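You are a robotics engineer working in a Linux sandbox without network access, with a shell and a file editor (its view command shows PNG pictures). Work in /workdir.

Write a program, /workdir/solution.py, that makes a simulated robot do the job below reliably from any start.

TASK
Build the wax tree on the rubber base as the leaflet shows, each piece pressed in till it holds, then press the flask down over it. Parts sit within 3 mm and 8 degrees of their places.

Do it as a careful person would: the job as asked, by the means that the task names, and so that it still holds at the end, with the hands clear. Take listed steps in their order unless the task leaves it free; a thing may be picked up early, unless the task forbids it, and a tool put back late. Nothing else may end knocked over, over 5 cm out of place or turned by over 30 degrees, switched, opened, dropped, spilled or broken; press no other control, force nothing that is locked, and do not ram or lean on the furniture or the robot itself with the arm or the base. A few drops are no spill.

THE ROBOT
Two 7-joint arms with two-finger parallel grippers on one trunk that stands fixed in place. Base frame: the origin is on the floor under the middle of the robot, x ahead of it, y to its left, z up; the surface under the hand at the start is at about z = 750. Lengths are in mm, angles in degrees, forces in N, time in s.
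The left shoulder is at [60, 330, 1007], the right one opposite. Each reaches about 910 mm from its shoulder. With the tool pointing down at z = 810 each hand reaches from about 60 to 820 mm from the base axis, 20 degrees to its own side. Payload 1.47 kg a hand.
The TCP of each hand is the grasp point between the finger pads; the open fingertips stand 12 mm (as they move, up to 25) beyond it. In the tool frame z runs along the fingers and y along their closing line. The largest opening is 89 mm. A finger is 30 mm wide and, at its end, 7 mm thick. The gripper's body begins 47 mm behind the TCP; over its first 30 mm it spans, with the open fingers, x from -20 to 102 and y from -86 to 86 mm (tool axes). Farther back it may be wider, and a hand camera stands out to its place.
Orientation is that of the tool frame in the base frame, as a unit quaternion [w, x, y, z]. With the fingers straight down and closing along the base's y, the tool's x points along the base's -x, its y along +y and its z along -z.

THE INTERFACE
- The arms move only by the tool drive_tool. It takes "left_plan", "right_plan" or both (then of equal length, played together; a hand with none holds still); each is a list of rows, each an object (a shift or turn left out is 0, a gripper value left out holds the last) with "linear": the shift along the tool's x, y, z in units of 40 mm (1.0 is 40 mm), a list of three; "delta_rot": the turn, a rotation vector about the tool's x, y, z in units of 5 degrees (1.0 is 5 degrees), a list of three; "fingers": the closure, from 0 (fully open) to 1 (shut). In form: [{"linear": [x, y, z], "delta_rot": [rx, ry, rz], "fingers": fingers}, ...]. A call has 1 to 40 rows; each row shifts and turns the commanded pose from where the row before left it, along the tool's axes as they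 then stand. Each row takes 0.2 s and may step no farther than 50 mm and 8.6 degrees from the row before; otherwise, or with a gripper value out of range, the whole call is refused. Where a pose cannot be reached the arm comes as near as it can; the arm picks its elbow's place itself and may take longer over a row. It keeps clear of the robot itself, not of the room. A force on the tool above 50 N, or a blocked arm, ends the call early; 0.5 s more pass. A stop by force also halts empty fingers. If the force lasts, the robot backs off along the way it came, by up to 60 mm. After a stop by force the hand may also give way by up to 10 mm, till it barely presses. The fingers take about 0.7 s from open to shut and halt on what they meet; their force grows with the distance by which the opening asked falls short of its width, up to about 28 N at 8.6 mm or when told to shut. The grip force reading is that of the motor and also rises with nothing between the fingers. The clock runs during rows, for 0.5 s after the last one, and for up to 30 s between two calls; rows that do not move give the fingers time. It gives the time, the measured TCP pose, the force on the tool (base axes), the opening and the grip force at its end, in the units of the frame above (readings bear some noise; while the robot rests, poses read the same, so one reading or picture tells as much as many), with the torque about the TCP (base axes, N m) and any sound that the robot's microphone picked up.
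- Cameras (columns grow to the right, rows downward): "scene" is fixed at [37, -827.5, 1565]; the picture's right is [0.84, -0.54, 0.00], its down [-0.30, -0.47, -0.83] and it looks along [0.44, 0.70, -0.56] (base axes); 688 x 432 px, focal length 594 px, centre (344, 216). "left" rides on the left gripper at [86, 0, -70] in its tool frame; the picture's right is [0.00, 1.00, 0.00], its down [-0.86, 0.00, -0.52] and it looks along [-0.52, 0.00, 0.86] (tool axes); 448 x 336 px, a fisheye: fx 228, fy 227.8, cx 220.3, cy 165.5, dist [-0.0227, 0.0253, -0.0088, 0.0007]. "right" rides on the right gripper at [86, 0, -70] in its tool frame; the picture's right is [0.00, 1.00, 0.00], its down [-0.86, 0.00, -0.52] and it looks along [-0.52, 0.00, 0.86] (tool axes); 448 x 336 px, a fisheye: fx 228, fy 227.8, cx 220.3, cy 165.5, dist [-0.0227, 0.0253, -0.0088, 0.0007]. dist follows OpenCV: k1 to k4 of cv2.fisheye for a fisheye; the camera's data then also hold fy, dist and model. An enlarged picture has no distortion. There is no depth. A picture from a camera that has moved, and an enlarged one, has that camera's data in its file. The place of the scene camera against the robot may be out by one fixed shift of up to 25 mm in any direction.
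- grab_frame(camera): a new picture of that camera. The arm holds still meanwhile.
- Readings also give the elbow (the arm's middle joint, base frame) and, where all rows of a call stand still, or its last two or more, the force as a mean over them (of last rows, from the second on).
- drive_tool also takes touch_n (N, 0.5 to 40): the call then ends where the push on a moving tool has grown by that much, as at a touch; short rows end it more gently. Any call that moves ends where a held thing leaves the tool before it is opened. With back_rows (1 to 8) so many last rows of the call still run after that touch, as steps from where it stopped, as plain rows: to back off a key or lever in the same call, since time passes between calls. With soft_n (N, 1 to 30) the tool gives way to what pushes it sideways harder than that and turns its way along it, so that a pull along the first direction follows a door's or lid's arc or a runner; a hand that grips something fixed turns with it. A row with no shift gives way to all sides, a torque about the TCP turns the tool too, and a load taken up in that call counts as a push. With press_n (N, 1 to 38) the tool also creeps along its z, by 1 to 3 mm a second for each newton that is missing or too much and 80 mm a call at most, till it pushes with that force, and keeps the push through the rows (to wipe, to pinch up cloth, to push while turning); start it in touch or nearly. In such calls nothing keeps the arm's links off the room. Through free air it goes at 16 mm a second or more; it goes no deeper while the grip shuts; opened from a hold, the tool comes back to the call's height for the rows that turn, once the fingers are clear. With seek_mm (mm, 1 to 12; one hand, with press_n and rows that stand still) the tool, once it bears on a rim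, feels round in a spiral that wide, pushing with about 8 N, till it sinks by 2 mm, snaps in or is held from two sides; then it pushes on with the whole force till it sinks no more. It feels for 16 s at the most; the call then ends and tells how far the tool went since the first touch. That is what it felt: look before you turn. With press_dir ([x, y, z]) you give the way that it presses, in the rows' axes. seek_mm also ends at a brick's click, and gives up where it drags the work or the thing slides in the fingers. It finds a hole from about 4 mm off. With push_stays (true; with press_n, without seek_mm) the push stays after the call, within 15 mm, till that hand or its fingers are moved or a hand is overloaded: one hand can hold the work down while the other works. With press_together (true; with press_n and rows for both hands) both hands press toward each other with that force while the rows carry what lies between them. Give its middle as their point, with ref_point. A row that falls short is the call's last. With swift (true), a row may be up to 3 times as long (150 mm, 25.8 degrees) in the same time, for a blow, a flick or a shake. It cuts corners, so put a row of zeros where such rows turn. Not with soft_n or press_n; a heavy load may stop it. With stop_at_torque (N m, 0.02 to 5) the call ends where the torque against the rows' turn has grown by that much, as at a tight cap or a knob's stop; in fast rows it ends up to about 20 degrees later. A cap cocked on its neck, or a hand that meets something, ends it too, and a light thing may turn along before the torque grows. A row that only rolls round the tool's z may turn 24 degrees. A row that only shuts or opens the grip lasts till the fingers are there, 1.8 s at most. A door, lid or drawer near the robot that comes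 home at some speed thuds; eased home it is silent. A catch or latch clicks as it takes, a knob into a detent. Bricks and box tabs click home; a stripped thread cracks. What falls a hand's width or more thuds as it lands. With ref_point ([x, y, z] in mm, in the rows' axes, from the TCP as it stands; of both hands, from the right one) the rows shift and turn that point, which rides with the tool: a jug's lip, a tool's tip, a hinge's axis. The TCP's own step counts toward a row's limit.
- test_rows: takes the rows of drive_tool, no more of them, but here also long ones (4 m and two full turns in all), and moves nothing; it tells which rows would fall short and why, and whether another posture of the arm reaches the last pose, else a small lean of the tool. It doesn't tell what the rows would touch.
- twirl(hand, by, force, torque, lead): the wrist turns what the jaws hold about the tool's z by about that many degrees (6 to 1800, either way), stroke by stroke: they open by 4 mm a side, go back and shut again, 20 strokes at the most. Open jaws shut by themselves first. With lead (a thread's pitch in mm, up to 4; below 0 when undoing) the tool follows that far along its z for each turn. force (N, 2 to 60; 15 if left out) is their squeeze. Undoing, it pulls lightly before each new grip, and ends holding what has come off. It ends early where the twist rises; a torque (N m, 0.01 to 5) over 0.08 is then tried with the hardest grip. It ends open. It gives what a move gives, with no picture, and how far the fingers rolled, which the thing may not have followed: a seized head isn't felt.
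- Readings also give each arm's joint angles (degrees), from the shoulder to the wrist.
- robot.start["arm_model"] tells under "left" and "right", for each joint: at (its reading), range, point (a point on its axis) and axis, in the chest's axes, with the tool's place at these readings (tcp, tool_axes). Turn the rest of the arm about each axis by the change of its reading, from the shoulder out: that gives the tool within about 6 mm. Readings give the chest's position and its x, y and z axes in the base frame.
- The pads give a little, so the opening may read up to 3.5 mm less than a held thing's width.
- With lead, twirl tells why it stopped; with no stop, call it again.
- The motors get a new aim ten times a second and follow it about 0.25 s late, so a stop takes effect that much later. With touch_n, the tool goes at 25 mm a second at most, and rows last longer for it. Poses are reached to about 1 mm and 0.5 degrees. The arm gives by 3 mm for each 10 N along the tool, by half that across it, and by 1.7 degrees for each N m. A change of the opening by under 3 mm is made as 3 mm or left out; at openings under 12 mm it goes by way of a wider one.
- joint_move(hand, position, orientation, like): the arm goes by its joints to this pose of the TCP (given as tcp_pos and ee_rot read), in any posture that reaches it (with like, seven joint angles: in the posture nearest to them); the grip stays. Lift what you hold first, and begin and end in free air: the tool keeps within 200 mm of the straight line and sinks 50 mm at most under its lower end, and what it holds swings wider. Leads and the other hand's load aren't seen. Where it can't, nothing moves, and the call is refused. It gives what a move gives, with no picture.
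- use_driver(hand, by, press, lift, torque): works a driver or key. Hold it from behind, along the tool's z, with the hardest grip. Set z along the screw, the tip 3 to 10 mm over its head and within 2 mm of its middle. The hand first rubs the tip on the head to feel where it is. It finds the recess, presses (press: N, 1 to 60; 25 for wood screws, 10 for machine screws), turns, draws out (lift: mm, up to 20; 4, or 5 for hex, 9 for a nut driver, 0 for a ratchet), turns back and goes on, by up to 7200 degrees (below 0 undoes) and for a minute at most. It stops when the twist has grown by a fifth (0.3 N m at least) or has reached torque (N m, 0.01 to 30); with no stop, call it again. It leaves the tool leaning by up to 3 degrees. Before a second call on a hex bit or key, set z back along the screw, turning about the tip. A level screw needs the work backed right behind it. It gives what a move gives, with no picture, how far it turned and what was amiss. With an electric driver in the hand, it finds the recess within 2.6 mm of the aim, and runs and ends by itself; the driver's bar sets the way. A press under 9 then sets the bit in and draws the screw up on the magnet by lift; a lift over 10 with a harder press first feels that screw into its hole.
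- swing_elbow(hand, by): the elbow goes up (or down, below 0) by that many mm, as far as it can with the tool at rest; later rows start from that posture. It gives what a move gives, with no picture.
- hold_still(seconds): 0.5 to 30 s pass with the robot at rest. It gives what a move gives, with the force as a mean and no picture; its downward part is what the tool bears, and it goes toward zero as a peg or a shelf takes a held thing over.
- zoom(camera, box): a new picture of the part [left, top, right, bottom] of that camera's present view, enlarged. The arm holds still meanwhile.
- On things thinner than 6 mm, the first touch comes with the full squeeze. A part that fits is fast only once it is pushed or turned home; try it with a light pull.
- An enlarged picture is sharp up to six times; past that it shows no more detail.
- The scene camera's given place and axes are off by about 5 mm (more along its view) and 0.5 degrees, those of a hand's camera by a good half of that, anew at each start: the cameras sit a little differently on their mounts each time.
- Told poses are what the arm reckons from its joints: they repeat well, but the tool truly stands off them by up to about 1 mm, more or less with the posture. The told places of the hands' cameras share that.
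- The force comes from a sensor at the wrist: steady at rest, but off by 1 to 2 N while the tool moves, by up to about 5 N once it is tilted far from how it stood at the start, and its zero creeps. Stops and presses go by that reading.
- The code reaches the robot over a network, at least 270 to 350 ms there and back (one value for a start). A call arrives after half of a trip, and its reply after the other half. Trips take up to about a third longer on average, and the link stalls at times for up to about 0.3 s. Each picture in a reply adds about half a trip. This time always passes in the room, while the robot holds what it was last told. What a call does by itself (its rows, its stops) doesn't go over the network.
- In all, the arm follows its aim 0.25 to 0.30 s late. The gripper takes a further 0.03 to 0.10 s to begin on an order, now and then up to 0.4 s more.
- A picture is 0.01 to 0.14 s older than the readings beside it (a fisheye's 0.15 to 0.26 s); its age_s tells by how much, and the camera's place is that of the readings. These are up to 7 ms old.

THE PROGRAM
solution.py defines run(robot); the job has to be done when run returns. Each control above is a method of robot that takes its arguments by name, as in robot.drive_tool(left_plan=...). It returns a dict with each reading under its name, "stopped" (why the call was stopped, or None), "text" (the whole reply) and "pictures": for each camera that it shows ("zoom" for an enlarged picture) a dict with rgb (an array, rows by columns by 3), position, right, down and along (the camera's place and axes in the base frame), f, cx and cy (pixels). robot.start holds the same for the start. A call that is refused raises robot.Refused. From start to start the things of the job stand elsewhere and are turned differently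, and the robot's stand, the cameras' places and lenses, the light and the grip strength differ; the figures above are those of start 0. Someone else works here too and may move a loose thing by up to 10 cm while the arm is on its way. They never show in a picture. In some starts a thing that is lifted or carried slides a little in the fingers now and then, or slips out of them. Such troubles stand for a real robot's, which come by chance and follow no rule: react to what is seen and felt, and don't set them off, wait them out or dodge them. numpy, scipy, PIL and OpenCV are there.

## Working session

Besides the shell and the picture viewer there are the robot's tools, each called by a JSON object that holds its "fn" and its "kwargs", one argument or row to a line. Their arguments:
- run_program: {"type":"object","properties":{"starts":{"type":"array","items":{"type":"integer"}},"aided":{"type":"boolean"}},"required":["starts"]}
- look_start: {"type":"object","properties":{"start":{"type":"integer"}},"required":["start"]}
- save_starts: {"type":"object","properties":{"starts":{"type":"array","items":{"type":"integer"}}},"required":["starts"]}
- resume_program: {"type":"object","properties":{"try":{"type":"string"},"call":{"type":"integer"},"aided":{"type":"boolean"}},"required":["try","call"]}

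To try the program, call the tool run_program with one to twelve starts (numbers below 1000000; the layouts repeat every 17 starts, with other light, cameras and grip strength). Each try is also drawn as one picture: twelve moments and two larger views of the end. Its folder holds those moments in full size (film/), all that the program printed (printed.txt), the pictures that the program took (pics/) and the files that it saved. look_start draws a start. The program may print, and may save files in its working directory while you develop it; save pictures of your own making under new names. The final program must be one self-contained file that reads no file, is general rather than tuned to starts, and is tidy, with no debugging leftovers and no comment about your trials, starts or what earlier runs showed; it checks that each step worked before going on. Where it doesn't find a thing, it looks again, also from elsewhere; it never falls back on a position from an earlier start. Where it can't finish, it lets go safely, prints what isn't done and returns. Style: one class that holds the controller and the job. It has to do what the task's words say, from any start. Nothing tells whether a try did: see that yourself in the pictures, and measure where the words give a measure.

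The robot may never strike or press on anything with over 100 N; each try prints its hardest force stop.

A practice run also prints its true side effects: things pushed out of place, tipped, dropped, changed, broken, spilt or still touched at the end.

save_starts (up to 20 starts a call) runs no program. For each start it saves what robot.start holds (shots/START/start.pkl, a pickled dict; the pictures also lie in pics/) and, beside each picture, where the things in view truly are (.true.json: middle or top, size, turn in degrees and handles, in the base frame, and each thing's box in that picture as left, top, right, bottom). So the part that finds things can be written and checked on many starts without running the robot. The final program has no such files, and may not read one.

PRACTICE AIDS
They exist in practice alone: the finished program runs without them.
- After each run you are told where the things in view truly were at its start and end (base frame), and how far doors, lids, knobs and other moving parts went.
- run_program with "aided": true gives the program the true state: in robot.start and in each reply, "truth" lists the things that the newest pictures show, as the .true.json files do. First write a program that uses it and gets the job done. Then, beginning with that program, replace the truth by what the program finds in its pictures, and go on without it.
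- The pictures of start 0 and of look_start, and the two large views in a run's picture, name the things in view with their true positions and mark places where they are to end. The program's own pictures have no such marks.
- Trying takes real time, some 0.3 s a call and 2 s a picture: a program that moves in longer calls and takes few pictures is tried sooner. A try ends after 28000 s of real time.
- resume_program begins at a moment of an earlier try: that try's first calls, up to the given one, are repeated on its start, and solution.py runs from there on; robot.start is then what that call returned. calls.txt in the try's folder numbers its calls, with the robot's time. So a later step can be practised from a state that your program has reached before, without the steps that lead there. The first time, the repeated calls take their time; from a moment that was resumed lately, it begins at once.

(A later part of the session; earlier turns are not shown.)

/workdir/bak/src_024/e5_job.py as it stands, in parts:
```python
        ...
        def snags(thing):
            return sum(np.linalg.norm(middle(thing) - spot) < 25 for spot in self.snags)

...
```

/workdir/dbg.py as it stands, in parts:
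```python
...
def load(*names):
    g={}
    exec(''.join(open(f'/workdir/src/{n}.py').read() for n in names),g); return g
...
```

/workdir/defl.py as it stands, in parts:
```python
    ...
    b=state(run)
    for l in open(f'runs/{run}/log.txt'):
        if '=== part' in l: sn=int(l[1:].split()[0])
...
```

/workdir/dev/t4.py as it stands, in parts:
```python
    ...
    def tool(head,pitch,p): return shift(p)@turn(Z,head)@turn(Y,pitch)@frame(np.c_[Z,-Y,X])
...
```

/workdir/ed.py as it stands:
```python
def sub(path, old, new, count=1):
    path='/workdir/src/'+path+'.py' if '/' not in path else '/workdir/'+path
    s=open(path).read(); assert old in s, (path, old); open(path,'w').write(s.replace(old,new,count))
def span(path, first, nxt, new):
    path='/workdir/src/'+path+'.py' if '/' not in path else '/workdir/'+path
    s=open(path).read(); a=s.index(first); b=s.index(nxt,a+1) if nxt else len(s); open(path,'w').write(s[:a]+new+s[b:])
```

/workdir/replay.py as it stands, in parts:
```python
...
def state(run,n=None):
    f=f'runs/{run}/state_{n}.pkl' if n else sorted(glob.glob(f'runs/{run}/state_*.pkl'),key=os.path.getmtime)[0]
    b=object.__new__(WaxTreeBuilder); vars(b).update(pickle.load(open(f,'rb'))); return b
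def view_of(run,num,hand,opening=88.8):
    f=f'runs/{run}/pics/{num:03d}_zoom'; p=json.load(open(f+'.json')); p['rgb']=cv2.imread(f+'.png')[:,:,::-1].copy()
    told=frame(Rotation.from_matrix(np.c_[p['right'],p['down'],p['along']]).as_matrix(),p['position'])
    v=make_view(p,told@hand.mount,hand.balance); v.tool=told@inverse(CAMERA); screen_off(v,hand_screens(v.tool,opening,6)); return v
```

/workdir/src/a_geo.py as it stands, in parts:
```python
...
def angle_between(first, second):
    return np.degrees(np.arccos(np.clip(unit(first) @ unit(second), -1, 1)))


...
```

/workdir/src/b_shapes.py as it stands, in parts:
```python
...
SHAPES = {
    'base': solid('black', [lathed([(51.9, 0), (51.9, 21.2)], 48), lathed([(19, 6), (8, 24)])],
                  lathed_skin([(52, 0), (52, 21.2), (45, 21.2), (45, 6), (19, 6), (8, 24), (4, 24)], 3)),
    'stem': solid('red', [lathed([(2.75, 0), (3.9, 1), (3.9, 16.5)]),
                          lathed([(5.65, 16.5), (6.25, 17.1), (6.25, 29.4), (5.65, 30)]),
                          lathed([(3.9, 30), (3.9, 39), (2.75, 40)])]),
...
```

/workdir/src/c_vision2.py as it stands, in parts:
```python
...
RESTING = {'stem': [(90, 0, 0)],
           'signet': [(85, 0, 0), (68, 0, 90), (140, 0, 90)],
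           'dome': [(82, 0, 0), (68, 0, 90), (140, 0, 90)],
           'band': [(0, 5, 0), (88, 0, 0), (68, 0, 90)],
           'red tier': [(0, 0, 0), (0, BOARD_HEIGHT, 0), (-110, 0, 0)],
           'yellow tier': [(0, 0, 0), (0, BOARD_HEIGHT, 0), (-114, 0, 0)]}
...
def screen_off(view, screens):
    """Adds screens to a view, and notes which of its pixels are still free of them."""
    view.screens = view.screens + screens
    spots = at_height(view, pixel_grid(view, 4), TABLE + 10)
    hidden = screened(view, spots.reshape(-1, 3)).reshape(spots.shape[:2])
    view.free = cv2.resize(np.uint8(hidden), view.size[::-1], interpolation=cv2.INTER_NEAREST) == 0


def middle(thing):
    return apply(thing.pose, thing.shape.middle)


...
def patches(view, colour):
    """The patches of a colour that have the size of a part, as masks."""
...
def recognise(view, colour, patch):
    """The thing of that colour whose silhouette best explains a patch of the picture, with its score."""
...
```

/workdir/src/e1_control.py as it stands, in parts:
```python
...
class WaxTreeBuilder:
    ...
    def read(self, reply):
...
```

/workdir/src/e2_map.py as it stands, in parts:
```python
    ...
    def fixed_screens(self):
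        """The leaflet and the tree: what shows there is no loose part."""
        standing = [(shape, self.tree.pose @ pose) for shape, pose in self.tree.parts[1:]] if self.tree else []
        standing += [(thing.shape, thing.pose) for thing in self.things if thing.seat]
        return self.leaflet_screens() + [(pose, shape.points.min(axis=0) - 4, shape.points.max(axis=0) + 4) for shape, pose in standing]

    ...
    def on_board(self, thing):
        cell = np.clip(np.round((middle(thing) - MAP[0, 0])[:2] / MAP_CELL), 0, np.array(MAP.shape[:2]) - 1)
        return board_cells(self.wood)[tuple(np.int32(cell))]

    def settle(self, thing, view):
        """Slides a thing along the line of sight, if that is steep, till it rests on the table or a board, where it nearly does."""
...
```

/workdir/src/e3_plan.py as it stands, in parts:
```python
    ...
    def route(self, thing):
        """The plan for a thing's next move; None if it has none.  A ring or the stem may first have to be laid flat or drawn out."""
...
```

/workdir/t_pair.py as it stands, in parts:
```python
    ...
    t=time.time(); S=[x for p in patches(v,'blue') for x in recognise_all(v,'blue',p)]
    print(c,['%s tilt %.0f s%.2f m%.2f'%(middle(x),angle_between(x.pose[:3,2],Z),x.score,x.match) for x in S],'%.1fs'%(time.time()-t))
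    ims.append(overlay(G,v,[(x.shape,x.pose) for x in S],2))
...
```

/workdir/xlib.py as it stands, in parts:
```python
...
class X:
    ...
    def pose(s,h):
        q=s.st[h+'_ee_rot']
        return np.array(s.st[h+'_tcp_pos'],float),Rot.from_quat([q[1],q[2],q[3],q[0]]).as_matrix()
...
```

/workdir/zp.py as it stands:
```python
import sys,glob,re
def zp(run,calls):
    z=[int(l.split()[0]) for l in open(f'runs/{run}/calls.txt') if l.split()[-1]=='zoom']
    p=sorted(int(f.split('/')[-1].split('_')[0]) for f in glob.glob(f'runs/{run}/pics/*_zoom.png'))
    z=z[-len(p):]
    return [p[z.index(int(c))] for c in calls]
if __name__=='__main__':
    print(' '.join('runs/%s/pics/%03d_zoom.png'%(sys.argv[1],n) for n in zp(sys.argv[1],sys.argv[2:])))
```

View /workdir/v/m.jpg

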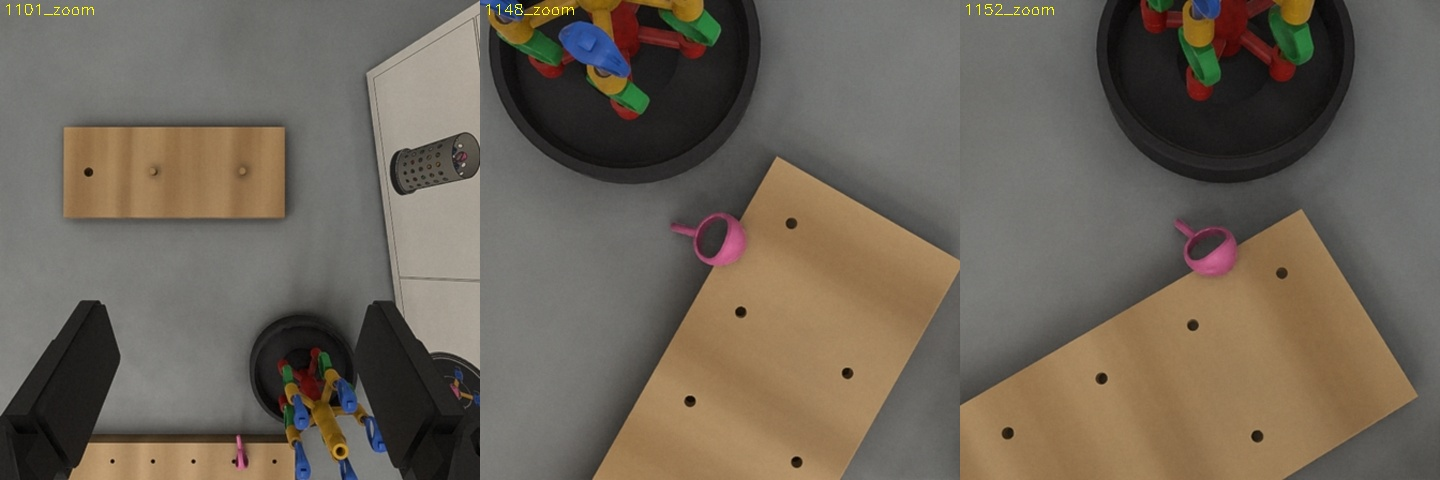

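```bash
cd /workdir && sed -n 1,135p src/c_vision2.py; grep -n '\] \* ' src/*.py | cut -c1-170
```

```text
# ---------------------------------------------------------------- finding things

# How each kind of thing can lie: its tilt, the height of what it rests on, and its roll.
RESTING = {'stem': [(90, 0, 0)],
           'signet': [(85, 0, 0), (68, 0, 90), (140, 0, 90)],
           'dome': [(82, 0, 0), (68, 0, 90), (140, 0, 90)],
           'band': [(0, 5, 0), (88, 0, 0), (68, 0, 90)],
           'red tier': [(0, 0, 0), (0, BOARD_HEIGHT, 0), (-110, 0, 0)],
           'yellow tier': [(0, 0, 0), (0, BOARD_HEIGHT, 0), (-114, 0, 0)]}


def pixel_grid(view, spacing=1):
    rows, columns = np.mgrid[:view.size[0]:spacing, :view.size[1]:spacing]
    return np.dstack([columns, rows]) + (spacing - 1) / 2


def screen_off(view, screens):
    """Adds screens to a view, and notes which of its pixels are still free of them."""
    view.screens = view.screens + screens
    spots = at_height(view, pixel_grid(view, 4), TABLE + 10)
    hidden = screened(view, spots.reshape(-1, 3)).reshape(spots.shape[:2])
    view.free = cv2.resize(np.uint8(hidden), view.size[::-1], interpolation=cv2.INTER_NEAREST) == 0


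def middle(thing):
    return apply(thing.pose, thing.shape.middle)


def laid(kind, spot, yaw, tilt, support=0, roll=0):
    """The pose of a thing that rests with its middle over a spot."""
    pose = turn(Z, yaw) @ turn(Y, tilt) @ turn(Z, roll)
    shape = SHAPES[kind]
    return shift([*(spot - apply(pose, shape.middle))[:2], TABLE + support - apply(pose, shape.points)[:, 2].min()]) @ pose


def thing_at(kind, pose, doubt):
    showing = sunk(SHAPES[kind], PEG_DEPTH) if kind == 'band' and pose[2, 2] > 0.7 else SHAPES[kind]
    return Record(kind=kind, shape=SHAPES[kind], score=0.0, seat=None, **vars(body([(showing, np.eye(4))], pose, doubt)))


def patches(view, colour):
    """The patches of a colour that have the size of a part, as masks."""
    scale = project(view, at_height(view, np.array(view.size[::-1]) / 2, TABLE))[1] / view.f
    share = likeness(view, colour) * view.free
    coloured = share > {'blue': 0.15, 'yellow': 0.2}.get(colour, 0.4)
    gap = 12 if colour == 'yellow' else 4
    count, labels = cv2.connectedComponents(cv2.dilate(np.uint8(coloured), np.ones((int(gap / scale) + 1,) * 2)))
    masks = (coloured & (labels == label) for label in range(1, count))
    return [mask for mask in masks if 25 < mask.sum() * scale ** 2 < 3000 and share[mask].max() > 0.6
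            and mask[2:-2, 2:-2].sum() == mask.sum()]


def recognise(view, colour, patch):
    """The thing of that colour whose silhouette best explains a patch of the picture, with its score."""
    def centre(mask):
        moments = cv2.moments(np.uint8(mask), True)
        return np.array([moments['m10'], moments['m01']]) / max(moments['m00'], 1)

    def overlap(mask):
        return np.count_nonzero(mask & patch) / max(np.count_nonzero((mask & view.free) | patch), 1)

    seen, things = centre(patch), []
    for kind, way in ((kind, way) for kind in RESTING if SHAPES[kind].colour == colour for way in RESTING[kind]):
        shape, guesses = SHAPES[kind], []
        height = apply(laid(kind, np.zeros(3), 0, *way), shape.middle)[2]
        spot = at_height(view, seen, height)
        for yaw in np.arange(0, 360 if way[0] else shape.period, 15):
            pose = laid(kind, spot, yaw, *way)
            mask, slide = paint(view, [(shape, pose)])[0] > 0, 0
            for _ in range(3):
                step = np.int32(np.round(seen - centre(mask & view.free)))
                mask, slide = np.roll(mask, step, axis=(1, 0)), slide + step
            guesses.append((overlap(mask), shift(at_height(view, seen + slide, height) - spot) @ pose))
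        lean = 15 if 'tier' in kind or way[0] > 120 else 4
        for share, pose in sorted(guesses, key=lambda guess: -guess[0])[:3]:
            thing = thing_at(kind, pose, (5, 5, lean / 3, lean, lean, 15))
            if share > 0.2:
                fit([thing], [view], (5, 4, 3, 2, 1.2))
                thing.score = overlap(paint(view, [(shape, thing.pose)])[0] > 0) * (0.5 + 0.5 * thing.match)
            things.append(thing)
    return max(things, key=lambda thing: thing.score)


def recognise_all(view, colour, patch):
    """The things that a patch of the picture shows: one, or two that touch each other if they explain it much better."""
    def unexplained(thing):
        return patch & (cv2.dilate(paint(view, [(thing.shape, thing.pose)])[0], np.ones((3, 3))) == 0)

    single = recognise(view, colour, patch)
    if single.score > 0.6 or unexplained(single).sum() < 0.25 * patch.sum():
        return [single]
    points, pair = np.argwhere(patch) - np.argwhere(patch).mean(axis=0), []
    for way in np.linalg.eigh(np.cov(points.T))[1].T:
        for side in (1, -1):
            half = patch.copy()
            half[patch] = side * points @ way > 0
            pair.append(recognise(view, colour, half))
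    pair = [max(pair, key=lambda thing: thing.score)]
    for _ in range(2):
        pair = [pair[-1], recognise(view, colour, unexplained(pair[-1]))]
    return pair if min(thing.score for thing in pair) > single.score + 0.1 else [single]


def edge_field(view):
    """For each pixel how much darker it is than its surroundings, and its edge's strength along a doubled angle."""
    tone = np.dstack([np.log(view.light + 20), 4 * view.hue])
    across, down = (cv2.Sobel(tone, cv2.CV_32F, *order, scale=1 / 8) for order in ((1, 0), (0, 1)))
    strength = (across ** 2 + down ** 2).sum(axis=2) + 0.02 ** 2
    dark = np.clip(cv2.GaussianBlur(tone[..., 0], (0, 0), view.f / 40) - tone[..., 0], -0.1, 0.3) / 0.2
    field = np.dstack([dark, (across ** 2 - down ** 2).sum(axis=2) / strength, 2 * (across * down).sum(axis=2) / strength])
    return np.float32(field * view.free[..., None])


def flask_scores(view, field, poses):
    """How well each pose of the flask fits: by the edges along its rims and sides, and by its rows of holes."""
    eye = np.einsum('nij,ni->nj', poses[:, :3, :3], view.pose[:3, 3] - poses[:, :3, 3])
    bearing = np.arctan2(eye[:, 1], eye[:, 0])[:, None]
    spread = np.arccos(FLASK_RADIUS / np.maximum(np.hypot(eye[:, 0], eye[:, 1]), FLASK_RADIUS))[:, None]

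    def pixels(angle, height, radius=FLASK_RADIUS):
        local = np.stack(np.broadcast_arrays(radius * np.cos(angle), radius * np.sin(angle), height), axis=-1)
        return project(view, local @ poses[:, :3, :3].transpose(0, 2, 1) + poses[:, None, :3, 3])[0]

    def values(places):
        return sample(field, places) * in_picture(view, places)[..., None]

    def edge(line, shown=1):
        way = np.diff(line, axis=1) @ np.array([1, 1j])
        along = values((line[:, 1:] + line[:, :-1]) / 2)[..., 1:] @ np.array([1, -1j]) * np.exp(2j * np.angle(way))
        return -np.mean(shown * along.real, axis=1)

    near = bearing + spread * np.linspace(-0.95, 0.95, 30)
    far = bearing + np.pi + (np.pi - spread) * np.linspace(-0.95, 0.95, 40)
    facing = sum(edge(pixels(bearing + side * spread, np.linspace(0, FLASK_LENGTH, 25))) for side in (1, -1))
    inside = 0
src/c_vision.py:118:        normal = (edge[:, ::-1] * [1, -1] / length[:, None])[which]
src/c_vision.py:121:            probes = pixels[keep, None] + np.array([-1.5, 1.6, 3, 4.5])[:, None] * normal[keep, None]
src/c_vision.py:125:        points = apply(pose, shape.points[ends[0]] * (1 - part[keep]) + shape.points[ends[1]] * part[keep])
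src/c_vision.py:134:    places = pixels[:, None] + steps[:, None] * normals[:, None]
src/c_vision.py:165:    doubt = np.concatenate([one.doubt for one in bodies] + [[view.doubt] * 3 + [0] * 3 for view in views]) + 1e-4
src/c_vision2.py:157:    for count in (1200, 600, *[300] * 6):
src/c_vision2.py:167:    flask.match, flask.score = edges[best[0]], edges[best[0]] * holes[best[0]] ** 0.25
src/d_arm.py:125:        rotation = rotation @ (np.eye(3) + np.sin(angle)[:, None, None] * cross
src/d_arm.py:126:                               + (1 - np.cos(angle))[:, None, None] * (cross @ cross))
src/d_arm.py:138:    return np.concatenate([*links, hand], axis=1), np.r_[[75] * 10, HAND_BALLS[:, 3]]
src/d_arm.py:149:                                250 * np.cross(axes, now[:, None, :3, 2])], axis=2)[:, :6] * freedom[:, None]
src/d_arm.py:165:    own, other = (np.linalg.norm(wrist[:, :2] - arm.points[0, :2] * [1, side], axis=1) for side in (1, -1))
src/d_arm.py:176:    seeds = starts + bearing[:, None, None] * np.eye(7)[0]
src/d_grasp.py:45:        forward = apply(turn(Z, roll), unit(thing.pose[:3, 2] * [1, 1, 0]))
src/e1_control.py:3:BUILD_ORDER = ['base', 'stem', 'red tier', *['band'] * 5, 'yellow tier', *['signet'] * 5, 'dome', 'flask']
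src/e1_control.py:150:        rows = [{'linear': (-hand.pose[2, :3] * distance / count / 40).tolist()}] * count
src/e1_control.py:173:        half = np.clip(lens['f'] * np.arctan(size / 2 / np.linalg.norm(local)), 28, 160)
src/e1_control.py:174:        middle = np.clip([lens['cx'], lens['cy']] + lens['f'] * outward, half, lens['rgb'].shape[1::-1] - half)
src/e2_map.py:151:            ray = spot - np.arange(4, 200, 3)[:, None] * way
src/e3_plan.py:63:        flip = np.abs(highest - joints)[:, 4] * in_reach
src/e3_plan.py:74:        pitches = np.array([0, 15, 30] * 2)
src/e3_plan.py:76:                          for yaw in yaws for side, pitch in zip([90] * 3 + [-90] * 3, pitches)])
src/e3_plan.py:122:        seats = [number] * (kind != 'flask') + [later for later in spares if BUILD_ORDER[later] in RINGS]
src/e3_plan.py:124:            for choose in [grasps] + [rough_grasps] * bool(stands(thing)):
src/e3_plan.py:163:        way = 40 * unit(ring.pose[:3, 0] * [1, 1, 0])
src/e3_plan.py:175:        paths = apply(thing.pose, RING_CENTRE * Z) + ways[:, None] * np.linspace(0, 1, 25)[:, None]
src/e4_handle.py:167:        joints, reached = solve_arm(hand.arm, tools, [hand.joints] * len(tools))
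src/e4_handle.py:184:        heights += [HOVER] * 4
src/e4_handle.py:199:        load.sunk = (over(0) - hand.pose)[2, 3] * ('tier' not in load.kind)
src/e4_handle.py:215:        rows = rows_through([first, foot @ turn(Y, BEND * on_arm) @ inverse(foot) @ first], 1) + [{}] * 8
src/e4_handle.py:216:        for force in PRESSES[kind] * np.array([1, HARDER]):
src/e4_handle.py:262:        self.snags += [middle(thing)] * dragged
src/e4_handle.py:263:        thing.pose = shift((hand.pose - plan.tool)[:3, 3] * [1, 1, 0] * (not stands(thing))) @ thing.pose
src/e5_job.py:77:        part.seat, part.parts = plan.seat, [(sunk(part.shape, DEPTHS[kind] * ('tier' not in kind)), np.eye(4))]
```

```bash
cd /workdir && cat src/e2_map.py; cat replay.py; cat res.sh
```

```text
    def balance_colours(self, hand):
        """Makes the table grey to the hand's camera."""
        view = self.look(hand, apply(hand.pose @ CAMERA, 300 * Z), 600)
        spots = at_height(view, pixel_grid(view), TABLE)
        red, blue = np.median(view.hue[(np.abs(spots[..., 0] - 580) < 90) & view.free], axis=0)
        hand.balance = hand.balance / 3 / np.array([red, 1 - red - blue, blue])

    def calibrate(self, hand):
        """Finds the camera's place on the hand from the fingertips; as dark things may lie behind them, the best fit so far counts."""
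        self.set_opening(hand, 20)
        view = self.look(hand, apply(hand.pose, 12 * Z), 70)
        fingers, told = body([(finger_shape(hand.opening), np.eye(4))], view.tool, 0), view.tool @ CAMERA
        for down, along in itertools.product((0, -3, 3), (0, -5, 5)):
            view.screens, view.doubt, view.pose = [], 3.5, told @ shift((0, down, along))
            fit([fingers], [view], (4, 3, 2, 1.2, 0.7, 0.5))
            if fingers.match > hand.mount_match:
                hand.mount, hand.mount_match = inverse(told) @ view.pose, fingers.match

    def leaflet_screens(self):
        return [] if self.leaflet is None else [(self.leaflet @ turn(Y, LEAFLET_LEAN), *LEAFLET_BOX)]

    def fixed_screens(self):
        """The leaflet and the tree: what shows there is no loose part."""
        standing = [(shape, self.tree.pose @ pose) for shape, pose in self.tree.parts[1:]] if self.tree else []
        standing += [(thing.shape, thing.pose) for thing in self.things if thing.seat]
        return self.leaflet_screens() + [(pose, shape.points.min(axis=0) - 4, shape.points.max(axis=0) + 4) for shape, pose in standing]

    def sightings(self, view, flask):
        """The loose things that a view shows on the table."""
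        screen_off(view, self.fixed_screens())
        wanted = self.wanted()
        colours = {SHAPES[kind].colour for kind in wanted if kind in RESTING}
        seen = [thing for colour in sorted(colours) for patch in patches(view, colour) for thing in recognise_all(view, colour, patch)]
        seen += [find_flask(view, may_lean=wanted == ['flask'])] if flask else []
        seen += [find_base(view)] if 'base' in wanted else []
        return [thing for thing in seen
                if thing.kind in wanted and thing.score > LEAST_SCORE[thing.shape.colour] and not self.in_base(thing)]

    def in_base(self, thing):
        return self.tree and thing.kind != 'flask' and np.linalg.norm((middle(thing) - self.tree.pose[:3, 3])[:2]) < FLASK_RADIUS

    def wanted(self):
        """The kinds of the parts that are still loose."""
        return BUILD_ORDER[len(self.tree.parts) if self.tree else 0:]

    def sweep(self, offset):
        """Pictures of the whole table."""
        views = []
        for hand in self.hands[::-1]:
            self.park(self.other(hand))
            for x, y, elevation in SURVEY[hand.name]:
                eye = np.minimum(np.add((x, y, SURVEY_HEIGHT), offset), [np.inf, self.wall - 120, np.inf])
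                self.travel(hand, gaze_pose(eye, 0, elevation))
                if not hand.mount_match:
                    self.balance_colours(hand)
                if hand.mount_match < FINGER_MATCH:
                    self.calibrate(hand)
                self.set_opening(hand, FULL_OPENING)
                views.append(self.look(hand, apply(hand.pose @ CAMERA, 300 * Z), 600))
        return views

    def survey(self):
        """Makes the map anew, and looks again from elsewhere while a part is missing from it."""
        views, seen, known = [], [], self.things
        for offset in SURVEY_OFFSETS:
            latest = self.sweep(offset + self.random.uniform(-20, 20, 3) * bool(known))
            views += latest
            self.leaflet = find_leaflet(views)
            if self.leaflet is not None:
                self.front = apply(self.leaflet, [(0, -LEAFLET_WIDTH / 2, 0), (0, LEAFLET_WIDTH / 2, 0)])[:, 0].min() - 50
            seen += [thing for view in latest for thing in self.sightings(view, flask=True)]
            self.wall = find_wall(views)
            wood, shown = np.sum([wood_in(view) for view in views], axis=0)
            self.wood = wood / np.maximum(shown, 1)
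            self.things = [thing for thing in known if thing.seat]
            for thing in sorted(seen, key=lambda thing: 0.2 * self.snags_at(middle(thing)) - thing.score) + known:
                alike = [other for other in self.things if other.shape.colour == thing.shape.colour]
                if (sum(other.kind == thing.kind for other in alike) < self.wanted().count(thing.kind)
                        and all(np.linalg.norm((middle(other) - middle(thing))[:2]) > 22 for other in alike)):
                    self.things.append(thing)
            if len(self.things) == len(self.wanted()):
                return

    def refresh(self, view, flask):
        """Renews the part of the map that a view shows."""
        def shown(thing, margin):
            pixels = project(view, apply(thing.pose, thing.shape.skin[::10]))[0]
            return in_picture(view, pixels, margin).all() and sample(np.float32(view.free), pixels).mean() > 0.7

        def outdated(thing):
            if thing.kind == 'flask' or thing.seat:
                return flask and not thing.seat
            return shown(thing, 25) or any(other.shape.colour == thing.shape.colour
                                           and np.linalg.norm(middle(other) - middle(thing)) < 20 for other in seen)

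        seen = [thing for thing in self.sightings(view, flask) if shown(thing, 0)]
        self.things = seen + [thing for thing in self.things if not outdated(thing)]
        wood, cells = wood_in(view)
        self.wood[cells] = wood[cells]
        for thing in seen:
            self.settle(thing, view)

    def on_board(self, thing):
        cell = np.clip(np.round((middle(thing) - MAP[0, 0])[:2] / MAP_CELL), 0, np.array(MAP.shape[:2]) - 1)
        return board_cells(self.wood)[tuple(np.int32(cell))]

    def settle(self, thing, view):
        """Slides a thing along the line of sight, if that is steep, till it rests on the table or a board, where it nearly does."""
        rests = TABLE + (5 if thing.kind == 'band' and thing.pose[2, 2] > 0.7 else BOARD_HEIGHT) * self.on_board(thing)
        if 'tier' in thing.kind:
            rests = TABLE + BOARD_HEIGHT * (lowest(thing) > TABLE + BOARD_HEIGHT / 2)
            if abs(rests - lowest(thing)) > 5 or 5 < angle_between(thing.pose[:3, 2], Z) < 45:
                return
        ray = middle(thing) - view.pose[:3, 3]
        ray = ray if angle_between(ray, -Z) < 65 else Z
        thing.pose = shift(ray * (rests - lowest(thing)) / ray[2]) @ thing.pose

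    def best_lookout(self, hand, tools, merit):
        """Of these poses for looking, the best that is in reach and clear of everything, with its joint angles."""
        other = self.other(hand)
        joints, comfort = postures(hand.arm, tools, self.wall)
        (own, radii), (others, _) = arm_balls(hand.arm, joints), arm_balls(other.arm, other.joints[None])
        apart = (np.linalg.norm(own[:, :, None] - others, axis=3) - radii[:, None] - radii).min(axis=(1, 2))
        merit = merit + np.minimum(comfort, 15) + 0.1 * np.minimum(apart, 70) - 0.02 * np.abs(joints - hand.joints).max(axis=1)
        merit[(comfort < 0) | (apart < 20) | (self.room(tools, FULL_OPENING, self.obstacles(), 30) < 25)] = -np.inf
        return (tools[merit.argmax()], joints[merit.argmax()]) if np.isfinite(merit.max()) else None

    def go_and_look(self, hand, tools, merit):
        lookout = self.best_lookout(hand, tools, merit)
        if not (lookout and self.travel(hand, *lookout)):
            return False
        if not hand.load and hand.opening < FULL_OPENING - 5:
            self.set_opening(hand, FULL_OPENING)
        return True

    def overlook(self, hand, spot, aside=0):
        """Takes the hand's camera to a place over a spot, at least so far aside; tells whether it could."""
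        eyes = [(np.array([*spot[:2], LOOK_HEIGHT]) - apply(turn(Z, azimuth), away * X), azimuth)
                for away in (0, 60, 130, 200) if away >= aside for azimuth in range(0, 360, 30)]
        tools = np.array([gaze_pose(eye, azimuth, 90 - angle_between(spot - eye, -Z)) for eye, azimuth in eyes])
        merit = self.random.uniform(0, 8 * self.snags_at(spot), len(eyes)) - 0.05 * np.linalg.norm([eye - spot for eye, _ in eyes], axis=1)
        return self.go_and_look(hand, tools, merit)

    def watch(self, hand, tool):
        """Takes the other hand's camera to where it will see the lower end of this hand's load, with the tool there."""
        spot, things = apply(tool @ hand.load.grip, 4 * Z), cKDTree(self.obstacles())
        own_sight, tools, merit = unit(spot - (tool @ CAMERA)[:3, 3]), [], []
        for azimuth, elevation in itertools.product(range(0, 360, 15), (22, 32, 42)):
            way = (turn(Z, azimuth) @ turn(Y, elevation))[:3, 0]
            ray = spot - np.arange(4, 200, 3)[:, None] * way
            gap = min(things.query(ray)[0].min(), clearance(tool[None], hand.opening, ray)[0], 6)
            across = np.linalg.norm(np.cross(way, own_sight))
            if gap < 2.5 or across < 0.5:
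                continue
            for distance, (aside, steeper) in itertools.product((240, 310, 390), ((0, 0), (0, 15), (-28, 8), (28, 8))):
                tools.append(gaze_pose(spot - distance * way, azimuth + aside + 180, 180 - elevation - steeper))
                merit.append(2 * gap + 10 * across + 15 * abs(way @ tool[:3, 1]) - 0.04 * distance - 0.2 * elevation - 0.1 * abs(aside))
        if tools and self.go_and_look(self.other(hand), np.array(tools), np.array(merit)):
            self.other(hand).station = 'watching'

    def obstacles(self, without=None):
        """Points all over what stands on the table."""
        clouds = [apply(thing.pose, thing.shape.skin) for thing in self.things if thing is not without]
        boards = board_cells(self.wood)
        rims = boards & ~(cv2.erode(np.uint8(boards), np.ones((3, 3))) > 0)
        clouds += [MAP[boards]] + [MAP[rims] - depth * Z for depth in (4, 8, 12)]
        if self.tree:
            clouds += [apply(self.tree.pose @ pose, shape.skin) for shape, pose in self.tree.parts]
        return np.vstack(clouds)

    def room(self, tools, opening, points, most=6.0):
        """For each tool pose the least distance from the hand to the points, the table, the leaflet and the wall."""
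        corners = hand_corners(tools, opening, first=3)
        least = np.minimum(corners[..., 2] - TABLE - 3, self.wall - 15 - corners[..., 1]).min(axis=1)
        if self.leaflet is not None:
            face = apply(inverse(self.leaflet @ turn(Y, LEAFLET_LEAN)), hand_corners(tools, opening))
            margins = np.where(np.arange(face.shape[1]) < face.shape[1] - corners.shape[1], 2, 10)
            least = np.minimum(least, np.maximum(-margins - face[..., 0], np.abs(face[..., 1]) - LEAFLET_WIDTH / 2 - 60).min(axis=1))
        near = np.linalg.norm(points - tools[:, :3, 3].mean(axis=0), axis=1) < 330 + np.ptp(tools[:, :3, 3], axis=0).max()
        free = least > 0
        least[free] = np.minimum(least[free], clearance(tools[free], opening, points[near], most))
        return least
from dbg import *
import glob, json, os
G=loadall(); globals().update(G)
np.set_printoptions(precision=2,suppress=True,linewidth=160)
def state(run,n=None):
    f=f'runs/{run}/state_{n}.pkl' if n else sorted(glob.glob(f'runs/{run}/state_*.pkl'),key=os.path.getmtime)[0]
    b=object.__new__(WaxTreeBuilder); vars(b).update(pickle.load(open(f,'rb'))); return b
def view_of(run,num,hand,opening=88.8):
    f=f'runs/{run}/pics/{num:03d}_zoom'; p=json.load(open(f+'.json')); p['rgb']=cv2.imread(f+'.png')[:,:,::-1].copy()
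    told=frame(Rotation.from_matrix(np.c_[p['right'],p['down'],p['along']]).as_matrix(),p['position'])
    v=make_view(p,told@hand.mount,hand.balance); v.tool=told@inverse(CAMERA); screen_off(v,hand_screens(v.tool,opening,6)); return v
#!/bin/bash
# ./res.sh RUN CALL [dev file] -> solution.py that resumes from that checkpoint
cd /workdir; ./mk.sh dev/harness.py $3
python3 - <<P >> solution.py
import base64,zlib
print("import base64,zlib\nRESUME=($2,zlib.decompress(base64.b64decode(%r)))"%base64.b64encode(zlib.compress(open('runs/$1/state_$2.pkl','rb').read())))
P
```

```bash
cd /workdir && cat > /tmp/e.py <<'E'
from ed import *
sub('e4_handle',"        self.snags += [middle(thing)] * dragged\n","        if dragged:\n            self.snags.append(middle(thing))\n")
E
PYTHONPATH=.:$PYTHONPATH python3 /tmp/e.py; ls runs/061_start88/state_10*; cat > t_lean.py <<'E'
from replay import *
import time
run='061_start88'
b=state(run,1076)
RESTING['dome']+=[(58,0,0),(112,0,0)]
all_ways=list(RESTING['dome'])
for num,h in ((1148,None),(1152,None)):
    p=json.load(open(f'runs/{run}/pics/{num}_zoom.json'))
    hand=b.hands[0]
    print(num,p['position'],p['along'])
    for hand in b.hands:
        v=view_of(run,num,hand); screen_off(v,b.fixed_screens())
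        for way in all_ways:
            RESTING['dome'][:]=[way]
            for pt in patches(v,'pink'):
                t=recognise(v,'pink',pt); b.settle(t,v)
                print(hand.name,way,middle(t),'tilt %.0f s%.2f m%.2f'%(angle_between(t.pose[:3,2],Z),t.score,t.match), t.pose[:3,0], b.on_board(t))
E
python3 t_lean.py; awk '$1>=1072 && $1<=1081' runs/061_start88/log2.txt | grep -v '^guess' | cut -c1-100
```

```text
runs/061_start88/state_1002.pkl
runs/061_start88/state_1025.pkl
runs/061_start88/state_1072.pkl
runs/061_start88/state_1076.pkl
1148 [611.4, 94.6, 1070.4] [-0.0008, -0.001, -1.0]
left (82, 0, 0) [612.65 100.86 754.25] tilt 81 s0.52 m0.68 [ 0.03 -0.14 -0.99] False
left (68, 0, 90) [612.52 100.57 757.99] tilt 68 s0.32 m0.54 [ 0.98  0.2  -0.02] False
left (140, 0, 90) [612.96  99.01 765.37] tilt 134 s0.36 m0.57 [ 0.89  0.42 -0.2 ] False
left (58, 0, 0) [612.77 100.31 761.52] tilt 53 s0.92 m1.00 [ 0.09 -0.59 -0.8 ] False
left (112, 0, 0) [612.69 100.61 762.02] tilt 113 s0.64 m0.74 [-0.09  0.38 -0.92] False
right (82, 0, 0) [610.24 105.86 754.26] tilt 81 s0.52 m0.66 [ 0.03 -0.15 -0.99] False
right (68, 0, 90) [610.13 105.61 758.02] tilt 68 s0.32 m0.50 [ 0.98  0.22 -0.01] False
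right (140, 0, 90) [610.45 104.17 765.29] tilt 133 s0.36 m0.57 [ 0.9   0.4  -0.19] False
right (58, 0, 0) [610.29 105.36 761.44] tilt 54 s0.91 m1.00 [ 0.1  -0.59 -0.8 ] False
right (112, 0, 0) [610.2  105.64 761.96] tilt 113 s0.65 m0.77 [-0.09  0.38 -0.92] False
1152 [583.3, 48.8, 1070.3] [0.0934, 0.1627, -0.9822]
left (82, 0, 0) [613.44 102.19 754.22] tilt 82 s0.47 m0.61 [ 0.03 -0.14 -0.99] False
left (68, 0, 90) [612.91 101.16 758.02] tilt 68 s0.35 m0.55 [0.96 0.28 0.02] False
left (140, 0, 90) [612.61  98.73 766.38] tilt 142 s0.78 m0.88 [ 0.27  0.83 -0.48] False
left (58, 0, 0) [613.07 100.18 761.6 ] tilt 53 s0.94 m1.00 [ 0.08 -0.6  -0.8 ] False
left (112, 0, 0) [615.45  87.6  775.44] tilt 111 s0.35 m0.51 [ 0.12 -0.33 -0.94] True
right (82, 0, 0) [608.73 105.23 754.23] tilt 81 s0.49 m0.65 [ 0.03 -0.15 -0.99] False
right (68, 0, 90) [608.28 104.21 758.07] tilt 68 s0.36 m0.55 [0.96 0.28 0.02] False
right (140, 0, 90) [608.01 102.4  766.32] tilt 140 s0.89 m0.95 [ 0.14  0.83 -0.55] False
right (58, 0, 0) [608.41 103.35 761.55] tilt 53 s0.93 m0.99 [ 0.08 -0.6  -0.8 ] False
right (112, 0, 0) [612.27  92.37 761.53] tilt 111 s0.35 m0.49 [ 0.11 -0.34 -0.93] False
1072 zoom 
1073 drive_tool l [572.9, 359.0, 984.6] o88.8 F[-0.9, 0.9, -2.5] M[-0.13, -0.3, -0.02] E[  63  282 1
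1074 joint_move l [580.8, 75.4, 983.4] o88.8 F[-1.2, 0.9, -1.7] M[-0.07, -0.25, -0.04] E[ 150  268 1
1075 drive_tool l [578.9, 76.2, 965.9] o88.8 F[-1.2, 0.9, -1.6] M[-0.07, -0.25, -0.05] E[ 152  267 1
1076 zoom 
1077 drive_tool l [579.4, 75.8, 983.2] o88.8 F[-1.4, 0.9, -1.9] M[-0.06, -0.29, -0.06] E[ 149  269 1
1078 joint_move l [535.0, 73.9, 985.0] o88.8 F[-1.5, 1.2, -1.0] M[-0.07, -0.19, -0.13] E[ 163  229 1
1079 drive_tool l [574.7, 34.0, 960.4] o88.8 F[-1.8, 1.1, -0.6] M[-0.09, -0.21, -0.15] E[ 200  190 1
1080 zoom 
1081 drive_tool l [535.1, 74.2, 984.0] o88.8 F[-1.5, 1.4, -0.9] M[-0.1, -0.2, -0.14] E[ 163  229 126
```

```bash
cd /workdir && cat src/d_grasp.py
```

```text
# ---------------------------------------------------------------- grasps

RINGS = ('band', 'signet', 'dome')
# The thickness by which a standing ring is held, and the heights on it that the fingertips may have.
FACES = {'band': (5.4, (21, 24, 27)), 'signet': (9.9, (25, 28)), 'dome': (12.0, (24, 27))}
# A lying ring may lean to one side, and slips under a fingertip that is farther than this from the table.
LOW_SIDES = {'signet': 0.7, 'dome': 1.4}
# How far the hand leans back when it works with its fingers' corners.
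LEANS = (45, 55, 64)


def lowest(thing):
    return apply(thing.pose, thing.shape.points)[:, 2].min()


def stands(thing):
    return abs(thing.pose[2, 2]) > 0.7


def on_edge(ring):
    return abs(ring.pose[2, 0]) < 0.5


def release_opening(width):
    return max(width + 4, LEAST_OPENING)


def room_merit(room):
    return 3 * np.sqrt(np.clip(room, 0, 4))


def grasp_record(tool, spot, width, merit, spare=7.0, rests=False):
    """A grasp: the fingers come with so much to spare, and rest on what the thing lies on or not."""
    return Record(tool=tool, spot=spot, width=width, opening=max(width + spare, LEAST_OPENING), merit=merit, rests=rests)


def low_grasps(thing, height, width, rolls, pitches, offsets, spare=7.0):
    """Grasps of a lying thing at a height on its axis, with the fingertips beside it on the table.

    At no roll the camera is over the thing's upper end; a pitch above zero takes the camera down.
    """
    found, spot = [], apply(thing.pose, height * Z)
    rise = spot[2] - lowest(thing)
    for roll, pitch, across in itertools.product(rolls, pitches, offsets):
        forward = apply(turn(Z, roll), unit(thing.pose[:3, 2] * [1, 1, 0]))
        sine, cosine = np.sin(np.radians(pitch)), np.cos(np.radians(pitch))
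        gap = FINGER_HALF_WIDTH * abs(sine) - across * sine
        if gap < min(rise - 0.8, LOW_SIDES.get(thing.kind, rise)):
            tool = grip_pose(spot, np.cross(forward, Z), -cosine * Z - sine * forward, width, (rise - gap) / cosine, across)
            merit = min(rise - gap, 3) - 0.015 * across ** 2 - 0.04 * abs(wrapped(roll, 180)) - 0.03 * abs(pitch)
            found.append(grasp_record(tool, spot, width, merit, spare, rests=True))
    return found


def top_grasps(thing, width, heights, yaws, pitches, offsets=(0,), spare=5.0):
    """Grasps of a standing thing from above, with the fingertips at one of these heights on it."""
    found = []
    for yaw, height, pitch, across in itertools.product(yaws, heights, pitches, offsets):
        axes = thing.pose @ shift((height + 6) * Z) @ turn(Z, yaw) @ turn(Y, pitch)
        tool = grip_pose(axes[:3, 3], axes[:3, 1], -axes[:3, 2], width, 6, across)
        merit = 5 - 0.1 * abs(pitch) - 0.2 * (height - heights[0]) - 0.03 * across ** 2
        found.append(grasp_record(tool, axes[:3, 3], width, merit, spare))
    return found


def flask_grasps(thing, slants):
    """Grasps of the flask's wall at either end, one finger inside and one outside; a slant is a pitch, a depth and an offset."""
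    found = []
    for end, yaw in itertools.product(thing.pose @ FLASK_ENDS, range(0, 360, 15)):
        place = end @ turn(Z, yaw) @ shift((FLASK_RADIUS - 1.8, 0, 10))
        for side, sign, (pitch, depth, across) in itertools.product((1, -1), (1, -1), slants):
            tool = grip_pose(place[:3, 3], side * place[:3, 0], (place @ turn(X, sign * pitch))[:3, 2], 4, depth, -side * sign * across)
            found.append(grasp_record(tool, place[:3, 3], 4, 4 - 0.1 * pitch + 2 * max(place[2, 0], abs(place[2, 2])), spare=16))
    return found


def grasps(thing):
    """The ways to take a thing so that it can be set upright."""
    if thing.kind == 'flask':
        return flask_grasps(thing, [(0, 12, 0), (15, 12, 0)])
    if thing.kind in RINGS:
        if stands(thing):
            return top_grasps(thing, *FACES[thing.kind], (90, -90), (0, -15, 15, 30), (0, -4, 4, -8, 8))
        rolls = (0, -45, 45) if thing.kind == 'band' else (0, -12, 12, -24, 24)
        return low_grasps(thing, RING_CENTRE, 2 * RING_RADIUS, rolls, (0, 3, 6, 12), (0, -4, 4, -7, 7, 10))
    if stands(thing):
        return top_grasps(thing, 12.7, (19, 22) if thing.kind == 'stem' else (22, 27), range(0, 360, 12), (0, 15, 30), spare=10)
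    if thing.kind == 'stem':
        return low_grasps(thing, 25, 12.6, (0,), (24, 28, 32, 35), (5, 7, 9, 11))
    return low_grasps(thing, 30, 12.6, (0,), (10, 20, 30), (0, 5, 9))


def rough_grasps(thing):
    """More ways to take a thing, good enough to move it to a better place."""
    if thing.kind == 'flask':
        return flask_grasps(thing, [(30, 4, 4.6), (45, 5.7, 10.3)])
    if stands(thing):
        return top_grasps(thing, 20, (20,), (0, 180), (0, 15, 30, 45), (0, -6, 6)) if thing.kind in RINGS else []
    pitches, offsets = (0, 15, 28, -12, -24, -36), (0, -6, 6, -9, 9, -11)
    if thing.kind in RINGS:
        return low_grasps(thing, RING_CENTRE, 2 * RING_RADIUS, range(0, 360, 45 if thing.kind == 'band' else 15), pitches, offsets)
    return low_grasps(thing, 23 if thing.kind == 'stem' else 30, 12.6, (0, 180, -15, 15, 165, 195), pitches, offsets, spare=12)


def end_grasps(thing):
    """Grasps of the lying stem from end to end, to get it out of a tight place."""
    if stands(thing) or thing.kind != 'stem':
        return []
    return low_grasps(thing, 20, 40, (90, -90), (0, 15, 28, -15, -30), (0, -6, 6, -10, 10))


def on_corner(opening, lean):
    """The tool pose that leans back by so much, camera up and pointing along -x, with its fingers' lower corners at the origin."""
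    return turn(Y, 180 + lean) @ shift((FINGER_HALF_WIDTH, 0, -fingertip(opening)))


def corner_grasps(thing):
    """Grasps of a lying ring between the fingers' corners, which reach far out and into tight places."""
    if stands(thing) or thing.kind not in RINGS:
        return []
    spot, width = apply(thing.pose, RING_CENTRE * Z), 2 * RING_RADIUS
    return [grasp_record(shift([*spot[:2], lowest(thing) + 1]) @ turn(Z, yaw) @ shift((36 - lean) / 6 * X) @ on_corner(width, lean),
                         spot, width, -0.05 * lean - abs(wrapped(yaw - heading(thing.pose[:3, 2]), 180)) / 20, rests=True)
            for lean in LEANS for yaw in heading(thing.pose[:3, 2]) + np.arange(0, 360, 10)]


def rim_grasps(pose):
    """Tool poses that have the rim of the base at that pose between the fingers' corners, with the hand low and clear of the tree."""
    return np.array([pose @ turn(Z, yaw) @ shift((47, 0, 10)) @ turn(Z, side) @ shift(3 * X) @ on_corner(8, 62)
                     for yaw in range(0, 360, 6) for side in (90, -90)])


def hooks(thing, way):
    """Tool poses that have one finger's corner in a ring's bore, or behind the lying stem's top, to draw it along a way.

    The other finger is beside the thing, clear of a ring's peg.
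    """
    spot, yaws = apply(thing.pose, RING_CENTRE * Z), range(0, 360, 10)
    if thing.kind == 'stem':
        spot, yaws = spot + 5 * Z - 4 * unit(way), heading(way) + np.array([0, -10, 10, -20, 20])
    return np.array([shift(spot) @ turn(Z, yaw) @ shift(side * (LEAST_OPENING + FINGER_THICKNESS) / 2 * Y) @ on_corner(LEAST_OPENING, lean)
                     for lean, yaw, side in itertools.product(LEANS, yaws, (1, -1)) if side * turn(Z, yaw)[:, 1] @ thing.pose[:, 2] > -0.5])


def pushers(ring):
    """Tool poses that have the fingertips, flat side on, at the top of a ring that stands on its edge."""
    place = shift([*apply(ring.pose, RING_CENTRE * Z)[:2], TABLE + 16]) @ turn(Z, heading(ring.pose[:3, 0]))
    return np.array([place @ turn(Z, yaw) @ turn(Y, 180 + pitch) @ shift(-fingertip(LEAST_OPENING) * Z)
                     for yaw in (90, -90) for pitch in (0, 25, -25)])
```

```bash
cd /workdir && cat > t_lean2.py <<'E'
from replay import *
import time,re,sys
from zp import zp
run='061_start88'
b=state(run,1076)
RESTING['dome'][:]=[(56,0,0)]
v=view_of(run,1148,b.hands[0]); screen_off(v,b.fixed_screens())
t=recognise(v,'pink',patches(v,'pink')[0]); b.settle(t,v)
b.things=[x for x in b.things if x.kind!='dome']+[t]
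for k in range(3):
    t0=time.time(); r=b.route(t); print(r and (r.aim, r.hand.name, getattr(r,'way',None), r.tool[:3,2:] .T if r.aim=='drag' else r.choose.__name__), time.time()-t0); b.snags.append(middle(t))
E
python3 t_lean2.py
cat > t_lean3.py <<'E'
from replay import *
import time,re,sys
from zp import zp
old={k:list(v) for k,v in RESTING.items()}
for s in sys.argv[1:]:
    run='061_start'+s
    log=open(f'runs/{run}/log.txt').read()
    for m in re.finditer(r'\[(\d+) \d+\] === part \d+ (signet|dome)\n\[(\d+) \d+\] locate  \w+ \[([^\]]*)\] tilt (\d+)',log):
        st,kind,call,pos,tilt=m.groups()
        if int(tilt)<30 or st==call: continue
        pos=np.array([float(x) for x in pos.split()])
        b=state(run,st); hand=b.hands[0 if pos[1]>-80 else 1]
        v=view_of(run,zp(run,[call])[0],hand); screen_off(v,b.fixed_screens()); col=SHAPES[kind].colour
        for pt in patches(v,col):
            out=[]
            for ways in (old[kind][:1],old[kind][1:],[(56,0,0)],[(112,0,0)]):
                RESTING[kind][:]=ways; t=recognise(v,col,pt); out.append('t%3.0f s%.2f'%(angle_between(t.pose[:3,2],Z),t.score))
            print(s,call,kind,*out,sep=' | ')
E
(python3 t_lean3.py 87 89 > /tmp/a.txt & python3 t_lean3.py 93 95 > /tmp/b.txt; wait); cat /tmp/a.txt /tmp/b.txt
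```

```text
('drag', 'right', array([-121.24,   70.  ,    0.  ]), array([[ -0.24,   0.66,  -0.71],
       [624.97,  92.99, 794.28]])) 10.357101440429688
('drag', 'left', array([-121.24,   70.  ,    0.  ]), array([[  0.24,   0.66,  -0.71],
       [602.81,  92.99, 794.28]])) 16.248687982559204
('drag', 'left', array([-127.28,  127.28,    0.  ]), array([[  0.  ,   0.71,  -0.71],
       [604.39,  89.36, 794.28]])) 16.188488960266113
87 | 459 | signet | t 83 s0.87 | t 69 s0.25 | t 59 s0.69 | t111 s0.82
87 | 519 | signet | t 83 s0.87 | t 69 s0.24 | t 59 s0.70 | t111 s0.83
87 | 618 | signet | t 84 s0.90 | t131 s0.41 | t 60 s0.56 | t114 s0.82
87 | 618 | signet | t 83 s0.87 | t 69 s0.24 | t 59 s0.71 | t111 s0.83
87 | 673 | signet | t 84 s0.84 | t 69 s0.25 | t 59 s0.69 | t112 s0.82
87 | 728 | signet | t 83 s0.89 | t 69 s0.24 | t 59 s0.72 | t111 s0.84
87 | 779 | dome | t 80 s0.93 | t 68 s0.26 | t 58 s0.71 | t112 s0.80
89 | 437 | signet | t 84 s0.86 | t 69 s0.22 | t 59 s0.70 | t111 s0.83
89 | 498 | signet | t 84 s0.90 | t 69 s0.24 | t 59 s0.71 | t111 s0.83
89 | 562 | signet | t 84 s0.87 | t 69 s0.24 | t 59 s0.71 | t111 s0.82
89 | 613 | signet | t 83 s0.89 | t 69 s0.24 | t 59 s0.73 | t110 s0.83
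89 | 641 | signet | t 83 s0.84 | t 69 s0.24 | t 59 s0.70 | t111 s0.83
89 | 693 | signet | t 83 s0.87 | t 69 s0.24 | t 59 s0.70 | t111 s0.82
89 | 705 | signet | t 84 s0.72 | t142 s0.32 | t 57 s0.54 | t112 s0.61
89 | 791 | dome | t 80 s0.93 | t 69 s0.26 | t 58 s0.68 | t111 s0.75
93 | 563 | signet | t 84 s0.85 | t 69 s0.24 | t 59 s0.69 | t111 s0.82
93 | 646 | signet | t 84 s0.87 | t 69 s0.24 | t 59 s0.69 | t111 s0.81
93 | 708 | signet | t 82 s0.86 | t 69 s0.23 | t 60 s0.68 | t111 s0.89
93 | 737 | signet | t 84 s0.85 | t 69 s0.24 | t 59 s0.71 | t111 s0.82
93 | 790 | signet | t 82 s0.83 | t 69 s0.23 | t 59 s0.69 | t111 s0.84
93 | 856 | signet | t 83 s0.81 | t 69 s0.22 | t 59 s0.69 | t111 s0.82
93 | 927 | dome | t 80 s0.92 | t 68 s0.26 | t 58 s0.71 | t111 s0.80
95 | 461 | signet | t 83 s0.90 | t 69 s0.24 | t 59 s0.71 | t111 s0.82
95 | 546 | signet | t 83 s0.87 | t 69 s0.23 | t 60 s0.71 | t110 s0.83
95 | 606 | signet | t 84 s0.85 | t 69 s0.24 | t 59 s0.70 | t111 s0.82
95 | 683 | signet | t 83 s0.88 | t 69 s0.23 | t 59 s0.70 | t110 s0.84
95 | 749 | signet | t 83 s0.85 | t 69 s0.23 | t 59 s0.67 | t110 s0.81
95 | 778 | signet | t 84 s0.86 | t 69 s0.24 | t 59 s0.70 | t110 s0.82
95 | 829 | dome | t 80 s0.92 | t 68 s0.26 | t 58 s0.70 | t111 s0.81
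95 | 843 | dome | t 82 s0.29 | t 68 s0.85 | t 56 s0.38 | t112 s0.28
95 | 883 | dome | t 81 s0.91 | t124 s0.58 | t 58 s0.64 | t112 s0.81
95 | 896 | dome | t 81 s0.92 | t121 s0.57 | t 59 s0.69 | t111 s0.72
95 | 936 | dome | t 81 s0.92 | t 69 s0.26 | t 58 s0.70 | t111 s0.81
```

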